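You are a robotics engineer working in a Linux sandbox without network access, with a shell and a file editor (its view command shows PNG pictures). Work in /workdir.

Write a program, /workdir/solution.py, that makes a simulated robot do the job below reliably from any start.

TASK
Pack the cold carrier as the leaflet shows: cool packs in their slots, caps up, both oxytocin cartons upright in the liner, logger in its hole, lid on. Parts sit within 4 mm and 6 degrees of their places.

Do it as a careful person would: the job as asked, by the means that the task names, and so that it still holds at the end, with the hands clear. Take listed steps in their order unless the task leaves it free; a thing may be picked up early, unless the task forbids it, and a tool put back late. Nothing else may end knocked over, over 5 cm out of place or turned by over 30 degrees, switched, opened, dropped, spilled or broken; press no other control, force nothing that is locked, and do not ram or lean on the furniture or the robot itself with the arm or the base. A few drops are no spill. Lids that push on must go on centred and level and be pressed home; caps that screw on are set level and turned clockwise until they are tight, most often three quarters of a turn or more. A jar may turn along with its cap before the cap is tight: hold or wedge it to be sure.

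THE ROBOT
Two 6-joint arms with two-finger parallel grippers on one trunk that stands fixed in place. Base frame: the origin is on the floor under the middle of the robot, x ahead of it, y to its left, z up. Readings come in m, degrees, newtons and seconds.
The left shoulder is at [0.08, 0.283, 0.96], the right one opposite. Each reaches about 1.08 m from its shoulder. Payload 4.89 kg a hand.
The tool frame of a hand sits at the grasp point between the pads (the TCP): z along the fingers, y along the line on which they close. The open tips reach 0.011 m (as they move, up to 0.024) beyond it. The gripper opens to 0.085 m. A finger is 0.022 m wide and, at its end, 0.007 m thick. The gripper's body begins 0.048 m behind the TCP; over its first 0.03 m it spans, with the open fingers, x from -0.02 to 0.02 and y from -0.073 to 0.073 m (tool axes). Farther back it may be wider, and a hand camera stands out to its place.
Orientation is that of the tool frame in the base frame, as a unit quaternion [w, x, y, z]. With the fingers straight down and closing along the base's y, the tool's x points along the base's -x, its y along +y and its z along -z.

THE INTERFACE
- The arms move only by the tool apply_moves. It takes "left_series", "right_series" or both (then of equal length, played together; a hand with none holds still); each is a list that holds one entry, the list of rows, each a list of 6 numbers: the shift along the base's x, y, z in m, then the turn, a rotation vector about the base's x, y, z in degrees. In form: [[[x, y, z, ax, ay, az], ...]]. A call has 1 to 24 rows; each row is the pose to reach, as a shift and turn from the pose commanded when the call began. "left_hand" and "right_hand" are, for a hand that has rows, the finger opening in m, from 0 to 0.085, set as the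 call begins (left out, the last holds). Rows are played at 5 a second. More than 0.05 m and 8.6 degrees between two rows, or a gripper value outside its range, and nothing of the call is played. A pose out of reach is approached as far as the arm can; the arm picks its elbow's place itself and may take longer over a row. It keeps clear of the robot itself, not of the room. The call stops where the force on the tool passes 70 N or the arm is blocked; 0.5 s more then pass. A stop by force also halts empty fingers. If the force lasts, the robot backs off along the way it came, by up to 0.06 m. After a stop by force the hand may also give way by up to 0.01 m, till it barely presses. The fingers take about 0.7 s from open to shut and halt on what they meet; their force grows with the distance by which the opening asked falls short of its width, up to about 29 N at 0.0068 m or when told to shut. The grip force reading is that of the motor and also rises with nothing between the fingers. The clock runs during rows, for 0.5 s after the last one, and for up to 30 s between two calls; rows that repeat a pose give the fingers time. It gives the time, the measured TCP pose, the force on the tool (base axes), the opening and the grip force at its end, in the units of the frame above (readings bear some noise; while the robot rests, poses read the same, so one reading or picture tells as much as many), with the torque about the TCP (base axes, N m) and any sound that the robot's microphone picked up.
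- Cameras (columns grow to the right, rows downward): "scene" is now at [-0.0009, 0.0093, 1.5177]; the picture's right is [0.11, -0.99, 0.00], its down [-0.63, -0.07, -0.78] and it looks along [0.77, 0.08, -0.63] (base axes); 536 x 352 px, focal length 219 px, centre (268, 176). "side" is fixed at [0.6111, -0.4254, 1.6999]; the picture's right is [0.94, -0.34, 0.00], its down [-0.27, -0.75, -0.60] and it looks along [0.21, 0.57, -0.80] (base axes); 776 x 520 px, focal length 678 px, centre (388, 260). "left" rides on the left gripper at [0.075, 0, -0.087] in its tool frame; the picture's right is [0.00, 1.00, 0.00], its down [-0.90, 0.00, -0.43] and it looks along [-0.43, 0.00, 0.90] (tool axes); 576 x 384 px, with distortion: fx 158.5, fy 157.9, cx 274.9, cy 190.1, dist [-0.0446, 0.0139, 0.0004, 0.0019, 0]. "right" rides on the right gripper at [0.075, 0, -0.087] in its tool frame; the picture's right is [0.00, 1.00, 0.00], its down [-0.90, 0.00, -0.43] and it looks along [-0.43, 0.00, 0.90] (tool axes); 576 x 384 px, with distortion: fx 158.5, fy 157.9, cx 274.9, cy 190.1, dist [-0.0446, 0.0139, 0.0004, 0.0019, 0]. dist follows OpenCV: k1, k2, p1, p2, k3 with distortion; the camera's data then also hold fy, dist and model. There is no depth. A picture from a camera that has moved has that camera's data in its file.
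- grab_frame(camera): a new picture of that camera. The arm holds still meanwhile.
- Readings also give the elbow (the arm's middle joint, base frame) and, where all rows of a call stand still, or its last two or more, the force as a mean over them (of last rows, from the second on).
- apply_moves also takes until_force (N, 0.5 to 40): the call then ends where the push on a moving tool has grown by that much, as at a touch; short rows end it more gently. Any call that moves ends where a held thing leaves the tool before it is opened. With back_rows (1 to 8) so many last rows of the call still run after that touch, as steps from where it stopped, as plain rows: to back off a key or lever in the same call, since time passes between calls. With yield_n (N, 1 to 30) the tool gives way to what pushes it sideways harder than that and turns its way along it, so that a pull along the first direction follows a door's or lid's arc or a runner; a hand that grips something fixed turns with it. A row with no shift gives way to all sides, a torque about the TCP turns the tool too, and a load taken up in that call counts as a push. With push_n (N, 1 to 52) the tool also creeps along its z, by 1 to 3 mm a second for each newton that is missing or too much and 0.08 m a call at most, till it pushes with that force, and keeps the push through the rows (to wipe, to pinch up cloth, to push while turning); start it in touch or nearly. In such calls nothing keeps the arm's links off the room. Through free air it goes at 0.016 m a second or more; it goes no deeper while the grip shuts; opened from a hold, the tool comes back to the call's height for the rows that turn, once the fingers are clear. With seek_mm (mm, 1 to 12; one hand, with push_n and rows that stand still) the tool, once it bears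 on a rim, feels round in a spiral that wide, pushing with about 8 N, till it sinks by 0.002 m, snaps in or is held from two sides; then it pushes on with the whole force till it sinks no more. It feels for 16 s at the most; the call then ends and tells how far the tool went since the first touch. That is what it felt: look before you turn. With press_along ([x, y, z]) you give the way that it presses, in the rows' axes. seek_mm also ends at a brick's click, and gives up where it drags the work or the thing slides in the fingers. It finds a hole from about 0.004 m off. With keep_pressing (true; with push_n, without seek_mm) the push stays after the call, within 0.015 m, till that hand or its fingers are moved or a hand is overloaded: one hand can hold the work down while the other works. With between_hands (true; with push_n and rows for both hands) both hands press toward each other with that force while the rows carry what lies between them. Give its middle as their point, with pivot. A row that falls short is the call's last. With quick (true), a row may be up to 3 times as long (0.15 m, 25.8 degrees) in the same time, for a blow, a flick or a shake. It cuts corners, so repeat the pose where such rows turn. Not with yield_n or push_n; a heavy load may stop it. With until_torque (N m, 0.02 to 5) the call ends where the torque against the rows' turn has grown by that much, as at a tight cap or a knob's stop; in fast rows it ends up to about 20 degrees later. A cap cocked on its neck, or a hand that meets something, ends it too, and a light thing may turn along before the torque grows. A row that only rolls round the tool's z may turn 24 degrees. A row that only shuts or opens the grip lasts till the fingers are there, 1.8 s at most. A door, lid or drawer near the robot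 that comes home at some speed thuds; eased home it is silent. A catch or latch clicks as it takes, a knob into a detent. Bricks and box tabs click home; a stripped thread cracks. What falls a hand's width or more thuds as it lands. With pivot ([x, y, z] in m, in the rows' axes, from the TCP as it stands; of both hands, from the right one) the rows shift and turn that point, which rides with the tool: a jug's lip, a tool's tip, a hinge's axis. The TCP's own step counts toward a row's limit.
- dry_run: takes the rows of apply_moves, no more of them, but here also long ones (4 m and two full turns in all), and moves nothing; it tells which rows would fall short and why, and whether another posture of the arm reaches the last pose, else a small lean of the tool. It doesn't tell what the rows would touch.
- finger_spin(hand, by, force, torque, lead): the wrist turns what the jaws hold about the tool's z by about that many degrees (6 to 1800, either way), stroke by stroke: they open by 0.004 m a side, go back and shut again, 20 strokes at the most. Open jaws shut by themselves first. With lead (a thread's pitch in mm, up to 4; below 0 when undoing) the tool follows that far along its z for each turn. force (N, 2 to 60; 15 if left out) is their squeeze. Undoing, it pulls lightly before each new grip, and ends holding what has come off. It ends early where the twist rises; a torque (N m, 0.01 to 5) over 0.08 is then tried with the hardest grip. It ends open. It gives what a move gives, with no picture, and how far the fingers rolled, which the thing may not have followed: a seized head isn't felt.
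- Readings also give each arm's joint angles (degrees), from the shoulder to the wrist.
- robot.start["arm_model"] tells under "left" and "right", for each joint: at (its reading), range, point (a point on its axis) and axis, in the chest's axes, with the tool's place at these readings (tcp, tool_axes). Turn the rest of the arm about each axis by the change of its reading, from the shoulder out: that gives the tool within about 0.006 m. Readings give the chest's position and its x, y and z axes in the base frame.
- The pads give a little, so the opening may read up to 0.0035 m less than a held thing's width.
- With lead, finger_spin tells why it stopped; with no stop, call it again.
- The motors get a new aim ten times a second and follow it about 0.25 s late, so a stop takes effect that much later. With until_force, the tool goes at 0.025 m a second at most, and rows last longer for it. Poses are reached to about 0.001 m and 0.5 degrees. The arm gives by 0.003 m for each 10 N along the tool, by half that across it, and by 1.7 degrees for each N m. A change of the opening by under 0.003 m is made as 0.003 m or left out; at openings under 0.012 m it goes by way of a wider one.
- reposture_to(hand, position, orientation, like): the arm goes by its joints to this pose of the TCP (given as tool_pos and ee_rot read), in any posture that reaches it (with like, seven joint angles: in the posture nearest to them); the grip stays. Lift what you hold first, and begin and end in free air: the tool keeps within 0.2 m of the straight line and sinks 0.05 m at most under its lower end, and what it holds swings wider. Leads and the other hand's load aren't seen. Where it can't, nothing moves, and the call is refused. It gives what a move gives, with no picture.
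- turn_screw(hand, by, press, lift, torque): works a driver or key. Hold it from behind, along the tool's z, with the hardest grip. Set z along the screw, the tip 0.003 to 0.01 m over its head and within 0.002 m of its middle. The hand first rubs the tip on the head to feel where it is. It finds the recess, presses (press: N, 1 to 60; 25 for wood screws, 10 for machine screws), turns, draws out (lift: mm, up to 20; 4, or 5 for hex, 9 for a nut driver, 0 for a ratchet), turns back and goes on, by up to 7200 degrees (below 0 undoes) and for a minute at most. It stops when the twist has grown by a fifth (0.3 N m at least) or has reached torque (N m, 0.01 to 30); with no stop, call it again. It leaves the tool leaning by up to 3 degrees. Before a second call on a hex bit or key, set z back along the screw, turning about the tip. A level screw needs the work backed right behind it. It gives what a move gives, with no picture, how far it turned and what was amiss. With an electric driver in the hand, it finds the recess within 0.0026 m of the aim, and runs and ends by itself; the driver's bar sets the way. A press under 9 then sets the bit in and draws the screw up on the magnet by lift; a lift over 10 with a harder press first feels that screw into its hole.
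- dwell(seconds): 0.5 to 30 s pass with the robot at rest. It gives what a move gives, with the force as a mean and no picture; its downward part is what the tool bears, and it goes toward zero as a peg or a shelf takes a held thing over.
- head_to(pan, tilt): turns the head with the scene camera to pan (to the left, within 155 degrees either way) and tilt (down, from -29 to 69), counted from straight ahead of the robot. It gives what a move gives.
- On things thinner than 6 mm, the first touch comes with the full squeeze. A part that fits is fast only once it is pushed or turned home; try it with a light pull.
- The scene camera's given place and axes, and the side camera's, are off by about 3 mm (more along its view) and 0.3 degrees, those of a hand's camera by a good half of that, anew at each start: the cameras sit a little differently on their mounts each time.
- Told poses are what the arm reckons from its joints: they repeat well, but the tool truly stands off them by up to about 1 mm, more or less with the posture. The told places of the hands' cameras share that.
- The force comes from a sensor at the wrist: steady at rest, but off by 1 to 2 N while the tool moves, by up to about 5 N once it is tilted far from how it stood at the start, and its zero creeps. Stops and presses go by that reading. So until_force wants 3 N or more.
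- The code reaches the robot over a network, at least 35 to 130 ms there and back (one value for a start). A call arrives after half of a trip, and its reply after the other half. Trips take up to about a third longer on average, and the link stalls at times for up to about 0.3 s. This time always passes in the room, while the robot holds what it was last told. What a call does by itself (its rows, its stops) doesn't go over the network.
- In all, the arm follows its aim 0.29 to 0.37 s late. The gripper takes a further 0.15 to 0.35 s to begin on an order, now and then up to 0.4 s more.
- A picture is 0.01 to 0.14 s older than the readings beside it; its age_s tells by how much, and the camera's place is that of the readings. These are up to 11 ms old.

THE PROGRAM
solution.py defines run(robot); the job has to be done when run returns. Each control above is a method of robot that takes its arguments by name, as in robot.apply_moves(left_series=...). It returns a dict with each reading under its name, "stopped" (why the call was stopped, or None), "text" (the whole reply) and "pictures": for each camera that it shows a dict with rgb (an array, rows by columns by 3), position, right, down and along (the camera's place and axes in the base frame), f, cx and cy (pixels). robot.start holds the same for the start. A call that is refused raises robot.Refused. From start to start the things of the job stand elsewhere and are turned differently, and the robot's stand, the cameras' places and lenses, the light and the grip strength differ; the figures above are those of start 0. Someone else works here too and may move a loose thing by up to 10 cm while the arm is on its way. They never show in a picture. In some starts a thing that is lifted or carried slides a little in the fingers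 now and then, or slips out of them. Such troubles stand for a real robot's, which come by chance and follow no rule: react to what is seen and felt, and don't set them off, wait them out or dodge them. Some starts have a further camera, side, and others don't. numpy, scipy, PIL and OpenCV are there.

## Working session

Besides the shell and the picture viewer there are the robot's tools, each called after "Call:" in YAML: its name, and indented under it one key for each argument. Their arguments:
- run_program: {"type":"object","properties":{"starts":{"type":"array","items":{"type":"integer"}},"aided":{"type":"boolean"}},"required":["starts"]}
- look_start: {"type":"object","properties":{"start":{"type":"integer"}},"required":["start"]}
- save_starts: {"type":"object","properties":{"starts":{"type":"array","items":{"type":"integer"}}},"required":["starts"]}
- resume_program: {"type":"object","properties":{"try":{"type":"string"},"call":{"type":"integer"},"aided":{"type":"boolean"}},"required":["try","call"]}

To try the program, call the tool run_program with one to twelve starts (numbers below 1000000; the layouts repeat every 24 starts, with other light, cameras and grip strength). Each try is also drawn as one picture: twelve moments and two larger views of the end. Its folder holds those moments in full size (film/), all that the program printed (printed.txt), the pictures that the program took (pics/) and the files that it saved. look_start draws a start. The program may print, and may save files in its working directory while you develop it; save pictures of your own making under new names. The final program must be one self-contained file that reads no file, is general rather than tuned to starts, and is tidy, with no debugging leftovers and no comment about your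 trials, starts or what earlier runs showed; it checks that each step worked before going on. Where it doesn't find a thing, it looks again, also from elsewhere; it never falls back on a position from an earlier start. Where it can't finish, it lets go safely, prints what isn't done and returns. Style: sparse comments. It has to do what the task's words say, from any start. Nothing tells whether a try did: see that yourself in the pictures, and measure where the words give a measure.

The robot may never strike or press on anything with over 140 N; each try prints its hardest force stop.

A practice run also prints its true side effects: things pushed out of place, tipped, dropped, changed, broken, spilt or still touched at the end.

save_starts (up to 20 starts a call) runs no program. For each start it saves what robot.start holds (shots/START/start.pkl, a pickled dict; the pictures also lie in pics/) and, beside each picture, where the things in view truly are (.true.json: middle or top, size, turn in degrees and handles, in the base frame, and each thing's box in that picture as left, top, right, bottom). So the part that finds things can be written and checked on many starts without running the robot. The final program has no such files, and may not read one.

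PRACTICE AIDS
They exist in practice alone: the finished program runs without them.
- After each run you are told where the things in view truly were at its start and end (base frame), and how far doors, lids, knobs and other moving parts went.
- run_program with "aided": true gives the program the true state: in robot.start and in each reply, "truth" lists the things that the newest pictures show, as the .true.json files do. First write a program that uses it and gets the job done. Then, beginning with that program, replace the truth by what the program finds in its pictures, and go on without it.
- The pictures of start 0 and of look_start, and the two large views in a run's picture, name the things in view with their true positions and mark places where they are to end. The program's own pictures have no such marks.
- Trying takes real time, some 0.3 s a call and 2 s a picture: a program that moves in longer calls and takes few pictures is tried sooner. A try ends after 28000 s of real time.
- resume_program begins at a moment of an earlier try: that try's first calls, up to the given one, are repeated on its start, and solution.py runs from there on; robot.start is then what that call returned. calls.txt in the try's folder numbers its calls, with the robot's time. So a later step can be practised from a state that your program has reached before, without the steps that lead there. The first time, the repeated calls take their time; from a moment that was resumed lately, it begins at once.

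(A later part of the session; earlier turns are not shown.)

View /workdir/runs/028_start79/film.png

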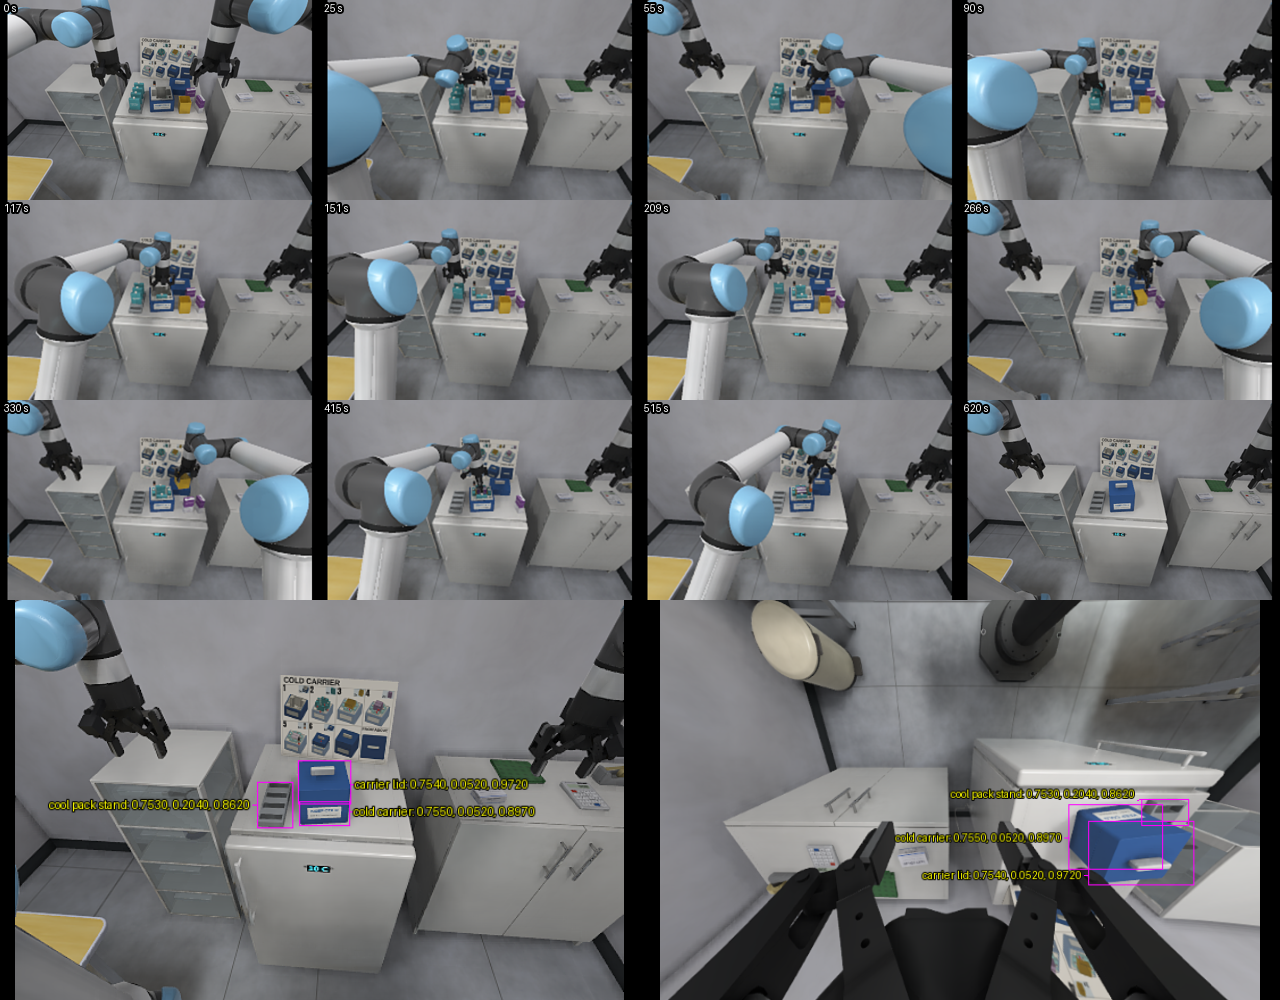

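Call:
run_program:
  starts: [80,81,82,83,84,85,86,87,88,89,90,91]

```text
start 80: the program ran to its end; ended at 390 s after 196 calls; force stops 0; side effects: none; picture: runs/029_start80/film.png
truly, at the start (base frame, m): cold carrier middle [0.747, 0.085, 0.897], turned -88.0 degrees; cool pack middle [0.744, 0.235, 0.907], turned -84.0 degrees; cool pack middle [0.796, 0.24, 0.907], turned -84.0 degrees; cool pack middle [0.847, 0.245, 0.907], turned -84.0 degrees; cool pack middle [0.899, 0.25, 0.907], turned -84.0 degrees; liner cup middle [0.732, -0.078, 0.893], turned -75.0 degrees; purple oxytocin carton middle [0.76, -0.17, 0.9], turned 19.0 degrees; purple oxytocin carton middle [0.82, -0.103, 0.9], turned -90.0 degrees; temperature logger middle [0.904, 0.106, 0.896], turned -114.0 degrees; carrier lid middle [0.94, -0.069, 0.886], turned -99.0 degrees; cool pack stand middle [0.821, 0.242, 0.862], turned -84.0 degrees
truly, at the end (base frame, m): cold carrier middle [0.747, 0.085, 0.897], turned -88.0 degrees; cool pack middle [0.794, 0.087, 0.917], turned -88.0 degrees; cool pack middle [0.7, 0.083, 0.917], turned -88.0 degrees; cool pack middle [0.749, 0.039, 0.917], turned -178.0 degrees; cool pack middle [0.746, 0.133, 0.917], turned -178.0 degrees; liner cup middle [0.747, 0.085, 0.907], turned -87.0 degrees; purple oxytocin carton middle [0.732, 0.085, 0.918], turned -87.0 degrees; purple oxytocin carton middle [0.762, 0.086, 0.918], turned -86.0 degrees; temperature logger middle [0.699, 0.035, 0.926], turned -68.0 degrees; carrier lid middle [0.747, 0.085, 0.972], turned -88.0 degrees

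start 81: the program ran to its end; ended at 463 s after 228 calls; force stops 0; side effects: none; picture: runs/029_start81/film.png
truly, at the start (base frame, m): cold carrier middle [0.758, 0.058, 0.897], turned -94.0 degrees; cool pack middle [0.682, 0.196, 0.907], turned -87.0 degrees; cool pack middle [0.734, 0.199, 0.907], turned -87.0 degrees; cool pack middle [0.785, 0.202, 0.907], turned -87.0 degrees; cool pack middle [0.837, 0.205, 0.907], turned -87.0 degrees; liner cup middle [0.71, -0.095, 0.893], turned -76.0 degrees; purple oxytocin carton middle [0.779, -0.19, 0.9], turned -8.0 degrees; purple oxytocin carton middle [0.81, -0.087, 0.9], turned -99.0 degrees; temperature logger middle [0.977, 0.088, 0.896], turned -122.0 degrees; carrier lid middle [0.924, -0.129, 0.886], turned -91.0 degrees; cool pack stand middle [0.76, 0.2, 0.862], turned -87.0 degrees
truly, at the end (base frame, m): cold carrier middle [0.758, 0.058, 0.897], turned -94.0 degrees; cool pack middle [0.711, 0.061, 0.917], turned -93.0 degrees; cool pack middle [0.76, 0.105, 0.917], turned 176.0 degrees; cool pack middle [0.755, 0.011, 0.917], turned 176.0 degrees; cool pack middle [0.805, 0.056, 0.917], turned -94.0 degrees; liner cup middle [0.759, 0.058, 0.907], turned -4.0 degrees; purple oxytocin carton middle [0.744, 0.059, 0.918], turned -93.0 degrees; purple oxytocin carton middle [0.772, 0.057, 0.918], turned -93.0 degrees; temperature logger middle [0.706, 0.012, 0.926], turned -165.0 degrees; carrier lid middle [0.757, 0.057, 0.972], turned -94.0 degrees; cool pack stand middle [0.76, 0.201, 0.862], turned -87.0 degrees
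Trying again: the cool pack has left the fingers
Trying again: the cool pack has left the fingers

start 82: the program ran to its end; ended at 404 s after 203 calls; force stops 0; side effects: none; picture: runs/029_start82/film.png
truly, at the start (base frame, m): cold carrier middle [0.759, 0.08, 0.897], turned -87.0 degrees; cool pack middle [0.716, 0.22, 0.907], turned -79.0 degrees; cool pack middle [0.767, 0.23, 0.907], turned -79.0 degrees; cool pack middle [0.818, 0.24, 0.907], turned -79.0 degrees; cool pack middle [0.869, 0.25, 0.907], turned -79.0 degrees; liner cup middle [0.697, -0.076, 0.893], turned -100.0 degrees; purple oxytocin carton middle [0.742, -0.173, 0.9], turned 18.0 degrees; purple oxytocin carton middle [0.782, -0.099, 0.9], turned -73.0 degrees; temperature logger middle [0.929, 0.071, 0.896], turned -107.0 degrees; carrier lid middle [0.922, -0.116, 0.886], turned -88.0 degrees; cool pack stand middle [0.792, 0.235, 0.862], turned -79.0 degrees
truly, at the end (base frame, m): cold carrier middle [0.758, 0.08, 0.897], turned -87.0 degrees; cool pack middle [0.712, 0.078, 0.917], turned -87.0 degrees; cool pack middle [0.761, 0.034, 0.917], turned -177.0 degrees; cool pack middle [0.756, 0.128, 0.917], turned -178.0 degrees; cool pack middle [0.806, 0.083, 0.917], turned -88.0 degrees; liner cup middle [0.758, 0.08, 0.907], turned 93.0 degrees; purple oxytocin carton middle [0.742, 0.079, 0.918], turned -87.0 degrees; purple oxytocin carton middle [0.772, 0.08, 0.918], turned -87.0 degrees; temperature logger middle [0.712, 0.029, 0.926], turned -40.0 degrees; carrier lid middle [0.758, 0.08, 0.972], turned -87.0 degrees

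start 83: the program ran to its end; ended at 410 s after 202 calls; force stops 0; side effects: none; picture: runs/029_start83/film.png
truly, at the start (base frame, m): cold carrier middle [0.753, 0.065, 0.897], turned -84.0 degrees; cool pack middle [0.712, 0.205, 0.907], turned -82.0 degrees; cool pack middle [0.763, 0.212, 0.907], turned -82.0 degrees; cool pack middle [0.815, 0.22, 0.907], turned -82.0 degrees; cool pack middle [0.866, 0.227, 0.907], turned -82.0 degrees; liner cup middle [0.701, -0.074, 0.893], turned -110.0 degrees; purple oxytocin carton middle [0.698, -0.17, 0.9], turned 1.0 degrees; purple oxytocin carton middle [0.787, -0.098, 0.9], turned -73.0 degrees; temperature logger middle [0.984, 0.169, 0.896], turned -110.0 degrees; carrier lid middle [0.927, -0.105, 0.886], turned -89.0 degrees; cool pack stand middle [0.789, 0.216, 0.862], turned -82.0 degrees
truly, at the end (base frame, m): cold carrier middle [0.753, 0.065, 0.897], turned -84.0 degrees; cool pack middle [0.707, 0.06, 0.917], turned -84.0 degrees; cool pack middle [0.749, 0.111, 0.917], turned -174.0 degrees; cool pack middle [0.759, 0.019, 0.917], turned -174.0 degrees; cool pack middle [0.8, 0.07, 0.917], turned -84.0 degrees; liner cup middle [0.753, 0.065, 0.907], turned 6.0 degrees; purple oxytocin carton middle [0.739, 0.063, 0.918], turned -84.0 degrees; purple oxytocin carton middle [0.767, 0.065, 0.918], turned -84.0 degrees; temperature logger middle [0.71, 0.013, 0.926], turned -62.0 degrees; carrier lid middle [0.752, 0.065, 0.972], turned -84.0 degrees

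start 84: the program ran to its end; ended at 397 s after 204 calls; force stops 0; side effects: none; picture: runs/029_start84/film.png
truly, at the start (base frame, m): cold carrier middle [0.739, 0.096, 0.897], turned -90.0 degrees; cool pack middle [0.742, 0.258, 0.907], turned -93.0 degrees; cool pack middle [0.793, 0.256, 0.907], turned -93.0 degrees; cool pack middle [0.845, 0.253, 0.907], turned -93.0 degrees; cool pack middle [0.897, 0.25, 0.907], turned -93.0 degrees; liner cup middle [0.701, -0.069, 0.893], turned -101.0 degrees; purple oxytocin carton middle [0.832, -0.194, 0.9], turned 2.0 degrees; purple oxytocin carton middle [0.783, -0.04, 0.9], turned -92.0 degrees; temperature logger middle [0.902, 0.132, 0.896], turned -95.0 degrees; carrier lid middle [0.922, -0.05, 0.886], turned -91.0 degrees; cool pack stand middle [0.819, 0.254, 0.862], turned -93.0 degrees
truly, at the end (base frame, m): cold carrier middle [0.739, 0.096, 0.897], turned -90.0 degrees; cool pack middle [0.785, 0.095, 0.917], turned -90.0 degrees; cool pack middle [0.692, 0.097, 0.917], turned -90.0 degrees; cool pack middle [0.739, 0.049, 0.917], turned 180.0 degrees; cool pack middle [0.74, 0.142, 0.917], turned -180.0 degrees; liner cup middle [0.739, 0.096, 0.907], turned -180.0 degrees; purple oxytocin carton middle [0.752, 0.095, 0.918], turned -88.0 degrees; purple oxytocin carton middle [0.724, 0.095, 0.918], turned -89.0 degrees; temperature logger middle [0.69, 0.047, 0.926], turned -60.0 degrees; carrier lid middle [0.739, 0.095, 0.972], turned -90.0 degrees

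start 85: the program ran to its end; ended at 439 s after 213 calls; force stops 0; side effects: none; picture: runs/029_start85/film.png
truly, at the start (base frame, m): cold carrier middle [0.771, 0.048, 0.897], turned -89.0 degrees; cool pack middle [0.722, 0.229, 0.907], turned -82.0 degrees; cool pack middle [0.774, 0.236, 0.907], turned -82.0 degrees; cool pack middle [0.825, 0.244, 0.907], turned -82.0 degrees; cool pack middle [0.877, 0.251, 0.907], turned -82.0 degrees; liner cup middle [0.711, -0.095, 0.893], turned -101.0 degrees; purple oxytocin carton middle [0.835, -0.189, 0.9], turned 6.0 degrees; purple oxytocin carton middle [0.786, -0.095, 0.9], turned -101.0 degrees; temperature logger middle [0.953, 0.093, 0.896], turned -56.0 degrees; carrier lid middle [0.934, -0.031, 0.886], turned -90.0 degrees
truly, at the end (base frame, m): cold carrier middle [0.772, 0.048, 0.897], turned -89.0 degrees; cool pack middle [0.725, 0.047, 0.917], turned -89.0 degrees; cool pack middle [0.771, 0.095, 0.917], turned -179.0 degrees; cool pack middle [0.818, 0.049, 0.917], turned -89.0 degrees; cool pack middle [0.774, 0.001, 0.917], turned -179.0 degrees; liner cup middle [0.772, 0.048, 0.907], turned -179.0 degrees; purple oxytocin carton middle [0.787, 0.05, 0.918], turned -89.0 degrees; purple oxytocin carton middle [0.756, 0.048, 0.918], turned -89.0 degrees; temperature logger middle [0.724, -0.002, 0.926], turned -2.0 degrees; carrier lid middle [0.772, 0.049, 0.972], turned -89.0 degrees
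Trying again: the cool pack has left the fingers

start 86: the program ran to its end; ended at 405 s after 203 calls; force stops 0; side effects: none; picture: runs/029_start86/film.png
truly, at the start (base frame, m): cold carrier middle [0.75, 0.054, 0.897], turned -79.0 degrees; cool pack middle [0.792, 0.236, 0.907], turned -83.0 degrees; cool pack middle [0.843, 0.242, 0.907], turned -83.0 degrees; cool pack middle [0.895, 0.248, 0.907], turned -83.0 degrees; cool pack middle [0.946, 0.255, 0.907], turned -83.0 degrees; liner cup middle [0.71, -0.095, 0.893], turned -85.0 degrees; purple oxytocin carton middle [0.695, -0.172, 0.9], turned -20.0 degrees; purple oxytocin carton middle [0.787, -0.081, 0.9], turned -98.0 degrees; temperature logger middle [0.881, 0.129, 0.896], turned -94.0 degrees; carrier lid middle [0.93, -0.07, 0.886], turned -90.0 degrees
truly, at the end (base frame, m): cold carrier middle [0.75, 0.054, 0.897], turned -79.0 degrees; cool pack middle [0.705, 0.046, 0.917], turned -79.0 degrees; cool pack middle [0.741, 0.1, 0.917], turned -169.0 degrees; cool pack middle [0.797, 0.063, 0.917], turned -79.0 degrees; cool pack middle [0.759, 0.008, 0.917], turned -169.0 degrees; liner cup middle [0.751, 0.054, 0.907], turned -79.0 degrees; purple oxytocin carton middle [0.737, 0.051, 0.918], turned -79.0 degrees; purple oxytocin carton middle [0.765, 0.058, 0.918], turned -81.0 degrees; temperature logger middle [0.712, -0.003, 0.926], turned -50.0 degrees; carrier lid middle [0.751, 0.055, 0.972], turned -79.0 degrees

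start 87: the program ran to its end; ended at 421 s after 212 calls; force stops 0; side effects: none; picture: runs/029_start87/film.png
truly, at the start (base frame, m): cold carrier middle [0.769, 0.044, 0.897], turned -88.0 degrees; cool pack middle [0.722, 0.21, 0.907], turned -92.0 degrees; cool pack middle [0.774, 0.208, 0.907], turned -92.0 degrees; cool pack middle [0.826, 0.206, 0.907], turned -92.0 degrees; cool pack middle [0.878, 0.204, 0.907], turned -92.0 degrees; liner cup middle [0.712, -0.095, 0.893], turned -89.0 degrees; purple oxytocin carton middle [0.712, -0.181, 0.9], turned -10.0 degrees; purple oxytocin carton middle [0.822, -0.109, 0.9], turned -103.0 degrees; temperature logger middle [0.956, 0.138, 0.896], turned -75.0 degrees; carrier lid middle [0.941, -0.08, 0.886], turned -89.0 degrees; cool pack stand middle [0.8, 0.207, 0.862], turned -92.0 degrees
truly, at the end (base frame, m): cold carrier middle [0.769, 0.044, 0.897], turned -88.0 degrees; cool pack middle [0.722, 0.042, 0.917], turned -89.0 degrees; cool pack middle [0.767, 0.091, 0.917], turned -179.0 degrees; cool pack middle [0.816, 0.047, 0.917], turned -88.0 degrees; cool pack middle [0.771, -0.003, 0.917], turned -178.0 degrees; liner cup middle [0.768, 0.044, 0.907], turned -88.0 degrees; purple oxytocin carton middle [0.754, 0.044, 0.918], turned -88.0 degrees; purple oxytocin carton middle [0.783, 0.044, 0.918], turned -87.0 degrees; temperature logger middle [0.722, -0.005, 0.926], turned -27.0 degrees; carrier lid middle [0.768, 0.044, 0.972], turned -88.0 degrees
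Trying again: the cool pack has left the fingers

start 88: the program ran to its end; ended at 416 s after 200 calls; force stops 0; side effects: none; picture: runs/029_start88/film.png
truly, at the start (base frame, m): cold carrier middle [0.76, 0.068, 0.897], turned -93.0 degrees; cool pack middle [0.743, 0.238, 0.907], turned -90.0 degrees; cool pack middle [0.795, 0.238, 0.907], turned -90.0 degrees; cool pack middle [0.847, 0.238, 0.907], turned -90.0 degrees; cool pack middle [0.899, 0.237, 0.907], turned -90.0 degrees; liner cup middle [0.698, -0.089, 0.893], turned -85.0 degrees; purple oxytocin carton middle [0.711, -0.171, 0.9], turned -10.0 degrees; purple oxytocin carton middle [0.799, -0.077, 0.9], turned -68.0 degrees; temperature logger middle [0.925, 0.115, 0.896], turned -94.0 degrees; carrier lid middle [0.93, -0.07, 0.886], turned -90.0 degrees; cool pack stand middle [0.821, 0.238, 0.862], turned -90.0 degrees
truly, at the end (base frame, m): cold carrier middle [0.761, 0.068, 0.897], turned -93.0 degrees; cool pack middle [0.714, 0.071, 0.917], turned -93.0 degrees; cool pack middle [0.763, 0.115, 0.917], turned 178.0 degrees; cool pack middle [0.807, 0.066, 0.917], turned -93.0 degrees; cool pack middle [0.759, 0.022, 0.917], turned 177.0 degrees; liner cup middle [0.76, 0.068, 0.907], turned -93.0 degrees; purple oxytocin carton middle [0.745, 0.069, 0.918], turned -93.0 degrees; purple oxytocin carton middle [0.776, 0.066, 0.918], turned -93.0 degrees; temperature logger middle [0.71, 0.022, 0.926], turned -61.0 degrees; carrier lid middle [0.76, 0.069, 0.972], turned -93.0 degrees

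start 89: the program ran to its end; ended at 392 s after 195 calls; force stops 0; side effects: none; picture: runs/029_start89/film.png
truly, at the start (base frame, m): cold carrier middle [0.775, 0.062, 0.897], turned -90.0 degrees; cool pack middle [0.706, 0.203, 0.907], turned -89.0 degrees; cool pack middle [0.758, 0.204, 0.907], turned -89.0 degrees; cool pack middle [0.81, 0.204, 0.907], turned -89.0 degrees; cool pack middle [0.862, 0.205, 0.907], turned -89.0 degrees; liner cup middle [0.728, -0.079, 0.893], turned -99.0 degrees; purple oxytocin carton middle [0.755, -0.177, 0.9], turned -22.0 degrees; purple oxytocin carton middle [0.819, -0.077, 0.9], turned -97.0 degrees; temperature logger middle [0.964, 0.046, 0.896], turned -96.0 degrees; carrier lid middle [0.937, -0.075, 0.886], turned -87.0 degrees
truly, at the end (base frame, m): cold carrier middle [0.775, 0.062, 0.897], turned -90.0 degrees; cool pack middle [0.728, 0.062, 0.917], turned -91.0 degrees; cool pack middle [0.776, 0.11, 0.917], turned -180.0 degrees; cool pack middle [0.822, 0.062, 0.917], turned -90.0 degrees; cool pack middle [0.776, 0.016, 0.917], turned 179.0 degrees; liner cup middle [0.775, 0.062, 0.907], turned -90.0 degrees; purple oxytocin carton middle [0.76, 0.061, 0.918], turned -90.0 degrees; purple oxytocin carton middle [0.788, 0.061, 0.918], turned -90.0 degrees; temperature logger middle [0.728, 0.014, 0.926], turned -124.0 degrees; carrier lid middle [0.775, 0.062, 0.972], turned -90.0 degrees

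start 90: the program ran to its end; ended at 422 s after 201 calls; force stops 0; side effects: none; picture: runs/029_start90/film.png
truly, at the start (base frame, m): cold carrier middle [0.751, 0.044, 0.897], turned -93.0 degrees; cool pack middle [0.7, 0.212, 0.907], turned -88.0 degrees; cool pack middle [0.752, 0.214, 0.907], turned -88.0 degrees; cool pack middle [0.804, 0.215, 0.907], turned -88.0 degrees; cool pack middle [0.856, 0.217, 0.907], turned -88.0 degrees; liner cup middle [0.701, -0.085, 0.893], turned -89.0 degrees; purple oxytocin carton middle [0.77, -0.175, 0.9], turned 6.0 degrees; purple oxytocin carton middle [0.851, -0.133, 0.9], turned -104.0 degrees; temperature logger middle [0.93, 0.176, 0.896], turned -108.0 degrees; carrier lid middle [0.935, 0.004, 0.886], turned -103.0 degrees; cool pack stand middle [0.778, 0.215, 0.862], turned -88.0 degrees
truly, at the end (base frame, m): cold carrier middle [0.751, 0.044, 0.897], turned -93.0 degrees; cool pack middle [0.705, 0.047, 0.917], turned -94.0 degrees; cool pack middle [0.753, 0.09, 0.917], turned 177.0 degrees; cool pack middle [0.748, -0.003, 0.917], turned 177.0 degrees; cool pack middle [0.798, 0.042, 0.917], turned -93.0 degrees; liner cup middle [0.751, 0.043, 0.907], turned 87.0 degrees; purple oxytocin carton middle [0.736, 0.043, 0.918], turned -93.0 degrees; purple oxytocin carton middle [0.766, 0.042, 0.918], turned -95.0 degrees; temperature logger middle [0.7, -0.002, 0.926], turned -65.0 degrees; carrier lid middle [0.752, 0.044, 0.972], turned -93.0 degrees

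start 91: the program ran to its end; ended at 433 s after 217 calls; force stops 0; side effects: none; picture: runs/029_start91/film.png
truly, at the start (base frame, m): cold carrier middle [0.758, 0.054, 0.897], turned -96.0 degrees; cool pack middle [0.696, 0.223, 0.907], turned -98.0 degrees; cool pack middle [0.747, 0.215, 0.907], turned -98.0 degrees; cool pack middle [0.799, 0.208, 0.907], turned -98.0 degrees; cool pack middle [0.85, 0.201, 0.907], turned -98.0 degrees; liner cup middle [0.715, -0.095, 0.893], turned -95.0 degrees; purple oxytocin carton middle [0.724, -0.161, 0.9], turned -2.0 degrees; purple oxytocin carton middle [0.816, -0.118, 0.9], turned -90.0 degrees; temperature logger middle [0.941, 0.111, 0.896], turned -91.0 degrees; carrier lid middle [0.93, -0.07, 0.886], turned -90.0 degrees
truly, at the end (base frame, m): cold carrier middle [0.759, 0.054, 0.897], turned -96.0 degrees; cool pack middle [0.712, 0.06, 0.917], turned -96.0 degrees; cool pack middle [0.764, 0.1, 0.917], turned 174.0 degrees; cool pack middle [0.754, 0.007, 0.917], turned 173.0 degrees; cool pack middle [0.805, 0.05, 0.917], turned -96.0 degrees; liner cup middle [0.759, 0.054, 0.907], turned -96.0 degrees; purple oxytocin carton middle [0.744, 0.057, 0.918], turned -96.0 degrees; purple oxytocin carton middle [0.773, 0.053, 0.918], turned -97.0 degrees; temperature logger middle [0.704, 0.011, 0.926], turned -54.0 degrees; carrier lid middle [0.759, 0.054, 0.972], turned -97.0 degrees
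Trying again: the cool pack has left the fingers
Trying again: the carton has left the fingers
```

```bash
cd /workdir && cat runs/028_start79/printed.txt; sed -n 245,300p runs/028_start79/calls.txt | cut -c1-200; cat dev/seq.py
```

```text
Trying again: the cool pack has left the fingers
Trying again: the liner has left the fingers
Trying again: the carton has left the fingers
Trying again: the fingers met something above the lid
245 508.8 s apply_moves
246 511.4 s apply_moves
247 514.7 s apply_moves
248 514.8 s grab_frame
249 517.4 s apply_moves
250 517.5 s grab_frame
251 519.0 s apply_moves
252 523.5 s apply_moves
253 525.3 s apply_moves
254 526.8 s apply_moves
255 526.9 s grab_frame
256 531.2 s apply_moves
257 534.0 s apply_moves
258 535.4 s apply_moves
259 537.9 s apply_moves
260 538.0 s grab_frame
261 542.1 s apply_moves
262 545.8 s apply_moves
263 545.9 s grab_frame
264 547.3 s apply_moves
265 551.5 s apply_moves
266 552.5 s dwell
267 554.5 s apply_moves
268 555.8 s apply_moves
269 558.0 s apply_moves
270 558.0 s grab_frame
271 561.9 s apply_moves
272 561.9 s grab_frame
273 566.6 s apply_moves
274 568.4 s apply_moves
275 568.4 s grab_frame
276 575.9 s apply_moves
277 575.9 s grab_frame
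278 577.3 s apply_moves
279 581.8 s apply_moves
280 581.8 s grab_frame
281 584.1 s apply_moves
282 586.6 s apply_moves
283 589.6 s apply_moves
284 589.7 s grab_frame
285 591.2 s apply_moves
286 593.8 s apply_moves
287 593.9 s grab_frame
288 595.5 s apply_moves
289 597.6 s apply_moves
290 599.8 s apply_moves
291 601.3 s apply_moves
292 601.4 s grab_frame
293 605.6 s apply_moves
294 609.0 s apply_moves
295 610.9 s apply_moves
296 611.9 s dwell
297 613.3 s apply_moves
298 615.8 s apply_moves
299 615.9 s grab_frame
300 619.6 s apply_moves
import sys,glob,cv2,numpy as np,os
sys.path.insert(0,'/workdir/dev')
from vt import tile
d,a,b=sys.argv[1],int(sys.argv[2]),int(sys.argv[3]); cols=int(sys.argv[4]) if len(sys.argv)>4 else 4
ims=[]
for f in sorted(glob.glob('/workdir/runs/%s/pics/*.png'%d)):
    n=os.path.basename(f)
    if a<=int(n.split('_')[0])<=b and ('left' in n or 'right' in n):
        im=cv2.imread(f); h,w=im.shape[:2]; im=cv2.resize(im[:int(h*.85),int(w*.15):int(w*.85)],(400,325)); cv2.putText(im,n[:-4],(3,16),0,.6,(255,0,255),2); ims.append(im)
im=tile(ims,cols); k=min(1,1700/im.shape[1],1700/im.shape[0]); cv2.imwrite('/workdir/view/m.png',cv2.resize(im,None,fx=k,fy=k,interpolation=cv2.INTER_AREA))
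```

```bash
cd /workdir && python dev/judge.py <<'EOF'
80: C 747 85 897 -88;P 794 87 917 -88;P 700 83 917 -88;P 749 39 917 -178;P 746 133 917 -178;L 747 85 907 -87;K 732 85 918 -87;K 762 86 918 -86;G 699 35 926 0;D 747 85 972 -88
81: C 758 58 897 -94;P 711 61 917 -93;P 760 105 917 176;P 755 11 917 176;P 805 56 917 -94;L 759 58 907 -4;K 744 59 918 -93;K 772 57 918 -93;G 706 12 926 0;D 757 57 972 -94
82: C 758 80 897 -87;P 712 78 917 -87;P 761 34 917 -177;P 756 128 917 -178;P 806 83 917 -88;L 758 80 907 93;K 742 79 918 -87;K 772 80 918 -87;G 712 29 926 0;D 758 80 972 -87
83: C 753 65 897 -84;P 707 60 917 -84;P 749 111 917 -174;P 759 19 917 -174;P 800 70 917 -84;L 753 65 907 6;K 739 63 918 -84;K 767 65 918 -84;G 710 13 926 0;D 752 65 972 -84
84: C 739 96 897 -90;P 785 95 917 -90;P 692 97 917 -90;P 739 49 917 180;P 740 142 917 -180;L 739 96 907 -180;K 752 95 918 -88;K 724 95 918 -89;G 690 47 926 0;D 739 95 972 -90
85: C 772 48 897 -89;P 725 47 917 -89;P 771 95 917 -179;P 818 49 917 -89;P 774 1 917 -179;L 772 48 907 -179;K 787 50 918 -89;K 756 48 918 -89;G 724 -2 926 0;D 772 49 972 -89
86: C 750 54 897 -79;P 705 46 917 -79;P 741 100 917 -169;P 797 63 917 -79;P 759 8 917 -169;L 751 54 907 -79;K 737 51 918 -79;K 765 58 918 -81;G 712 -3 926 0;D 751 55 972 -79
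87: C 769 44 897 -88;P 722 42 917 -89;P 767 91 917 -179;P 816 47 917 -88;P 771 -3 917 -178;L 768 44 907 -88;K 754 44 918 -88;K 783 44 918 -87;G 722 -5 926 0;D 768 44 972 -88
88: C 761 68 897 -93;P 714 71 917 -93;P 763 115 917 178;P 807 66 917 -93;P 759 22 917 177;L 760 68 907 -93;K 745 69 918 -93;K 776 66 918 -93;G 710 22 926 0;D 760 69 972 -93
89: C 775 62 897 -90;P 728 62 917 -91;P 776 110 917 -180;P 822 62 917 -90;P 776 16 917 179;L 775 62 907 -90;K 760 61 918 -90;K 788 61 918 -90;G 728 14 926 0;D 775 62 972 -90
90: C 751 44 897 -93;P 705 47 917 -94;P 753 90 917 177;P 748 -3 917 177;P 798 42 917 -93;L 751 43 907 87;K 736 43 918 -93;K 766 42 918 -95;G 700 -2 926 0;D 752 44 972 -93
91: C 759 54 897 -96;P 712 60 917 -96;P 764 100 917 174;P 754 7 917 173;P 805 50 917 -96;L 759 54 907 -96;K 744 57 918 -96;K 773 53 918 -97;G 704 11 926 0;D 759 54 972 -96
EOF
cp solution.py final_029.py; mkdir -p dev_bak_029 && cp dev/*.py dev_bak_029/; python dev/seq.py 028_start79 258 284 4
```

```text
80 parts 9 worst 1.2 mm 2 deg OK
81 parts 9 worst 1.4 mm 1 deg OK
82 parts 9 worst 1.3 mm 1 deg OK
83 parts 9 worst 1.8 mm 0 deg OK
84 parts 9 worst 2.2 mm 2 deg OK
85 parts 9 worst 1.7 mm 0 deg OK
86 parts 9 worst 1.7 mm 2 deg OK
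87 parts 9 worst 1.4 mm 1 deg OK
88 parts 9 worst 1.4 mm 1 deg OK
89 parts 9 worst 2.2 mm 1 deg OK
90 parts 9 worst 1.8 mm 2 deg OK
91 parts 9 worst 1.6 mm 1 deg OK
```

View /workdir/view/m.png

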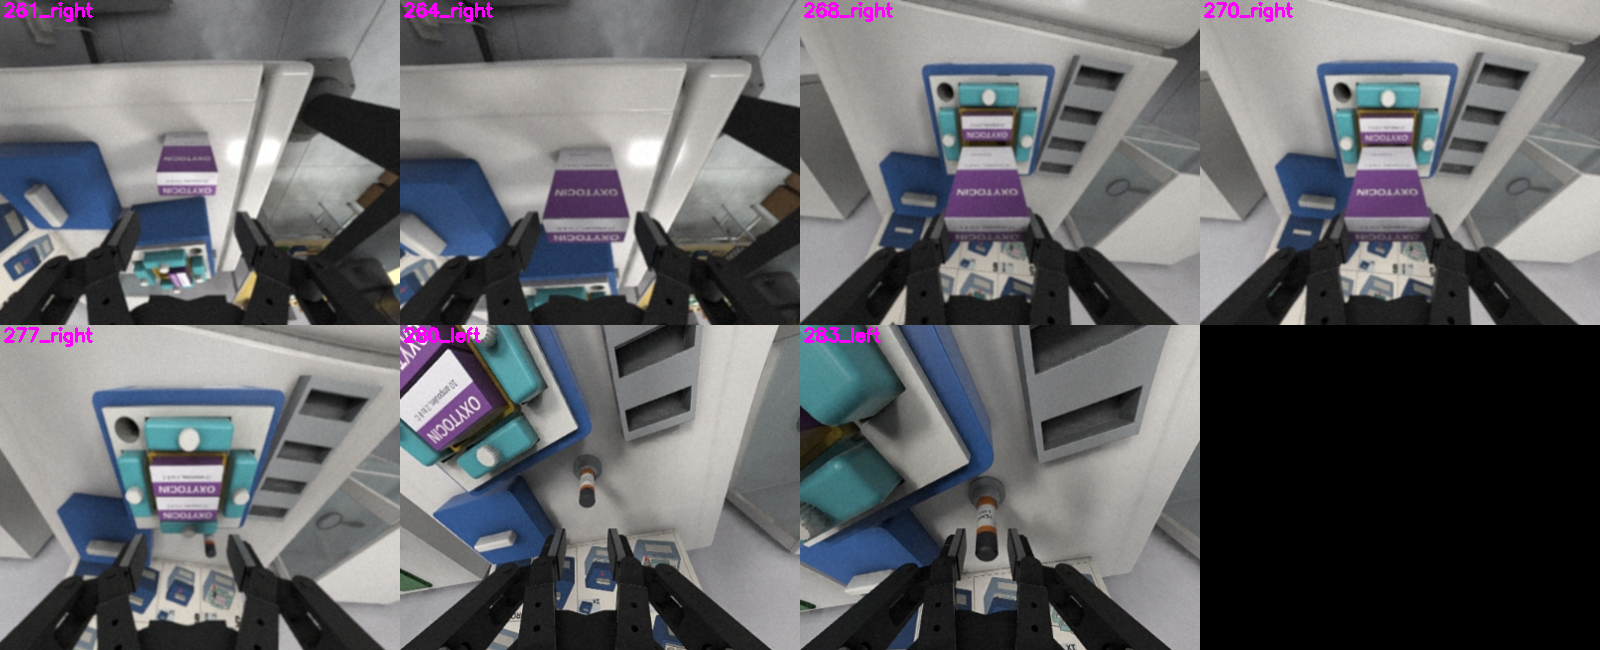

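```bash
cd /workdir && ls runs/028_start79/pics | grep png | tail -22 | tr '\n' ' '; python dev/seq.py 028_start79 285 400 4
```

```text
257_right.png 261_right.png 264_right.png 268_right.png 270_right.png 277_right.png 280_left.png 283_left.png 288_left.png 290_left.png 295_left.png 300_left.png 304_right.png 311_right.png 313_right.png 316_right.png 319_right.png 322_right.png 326_right.png 329_right.png 334_right.png 342_left.png 
```

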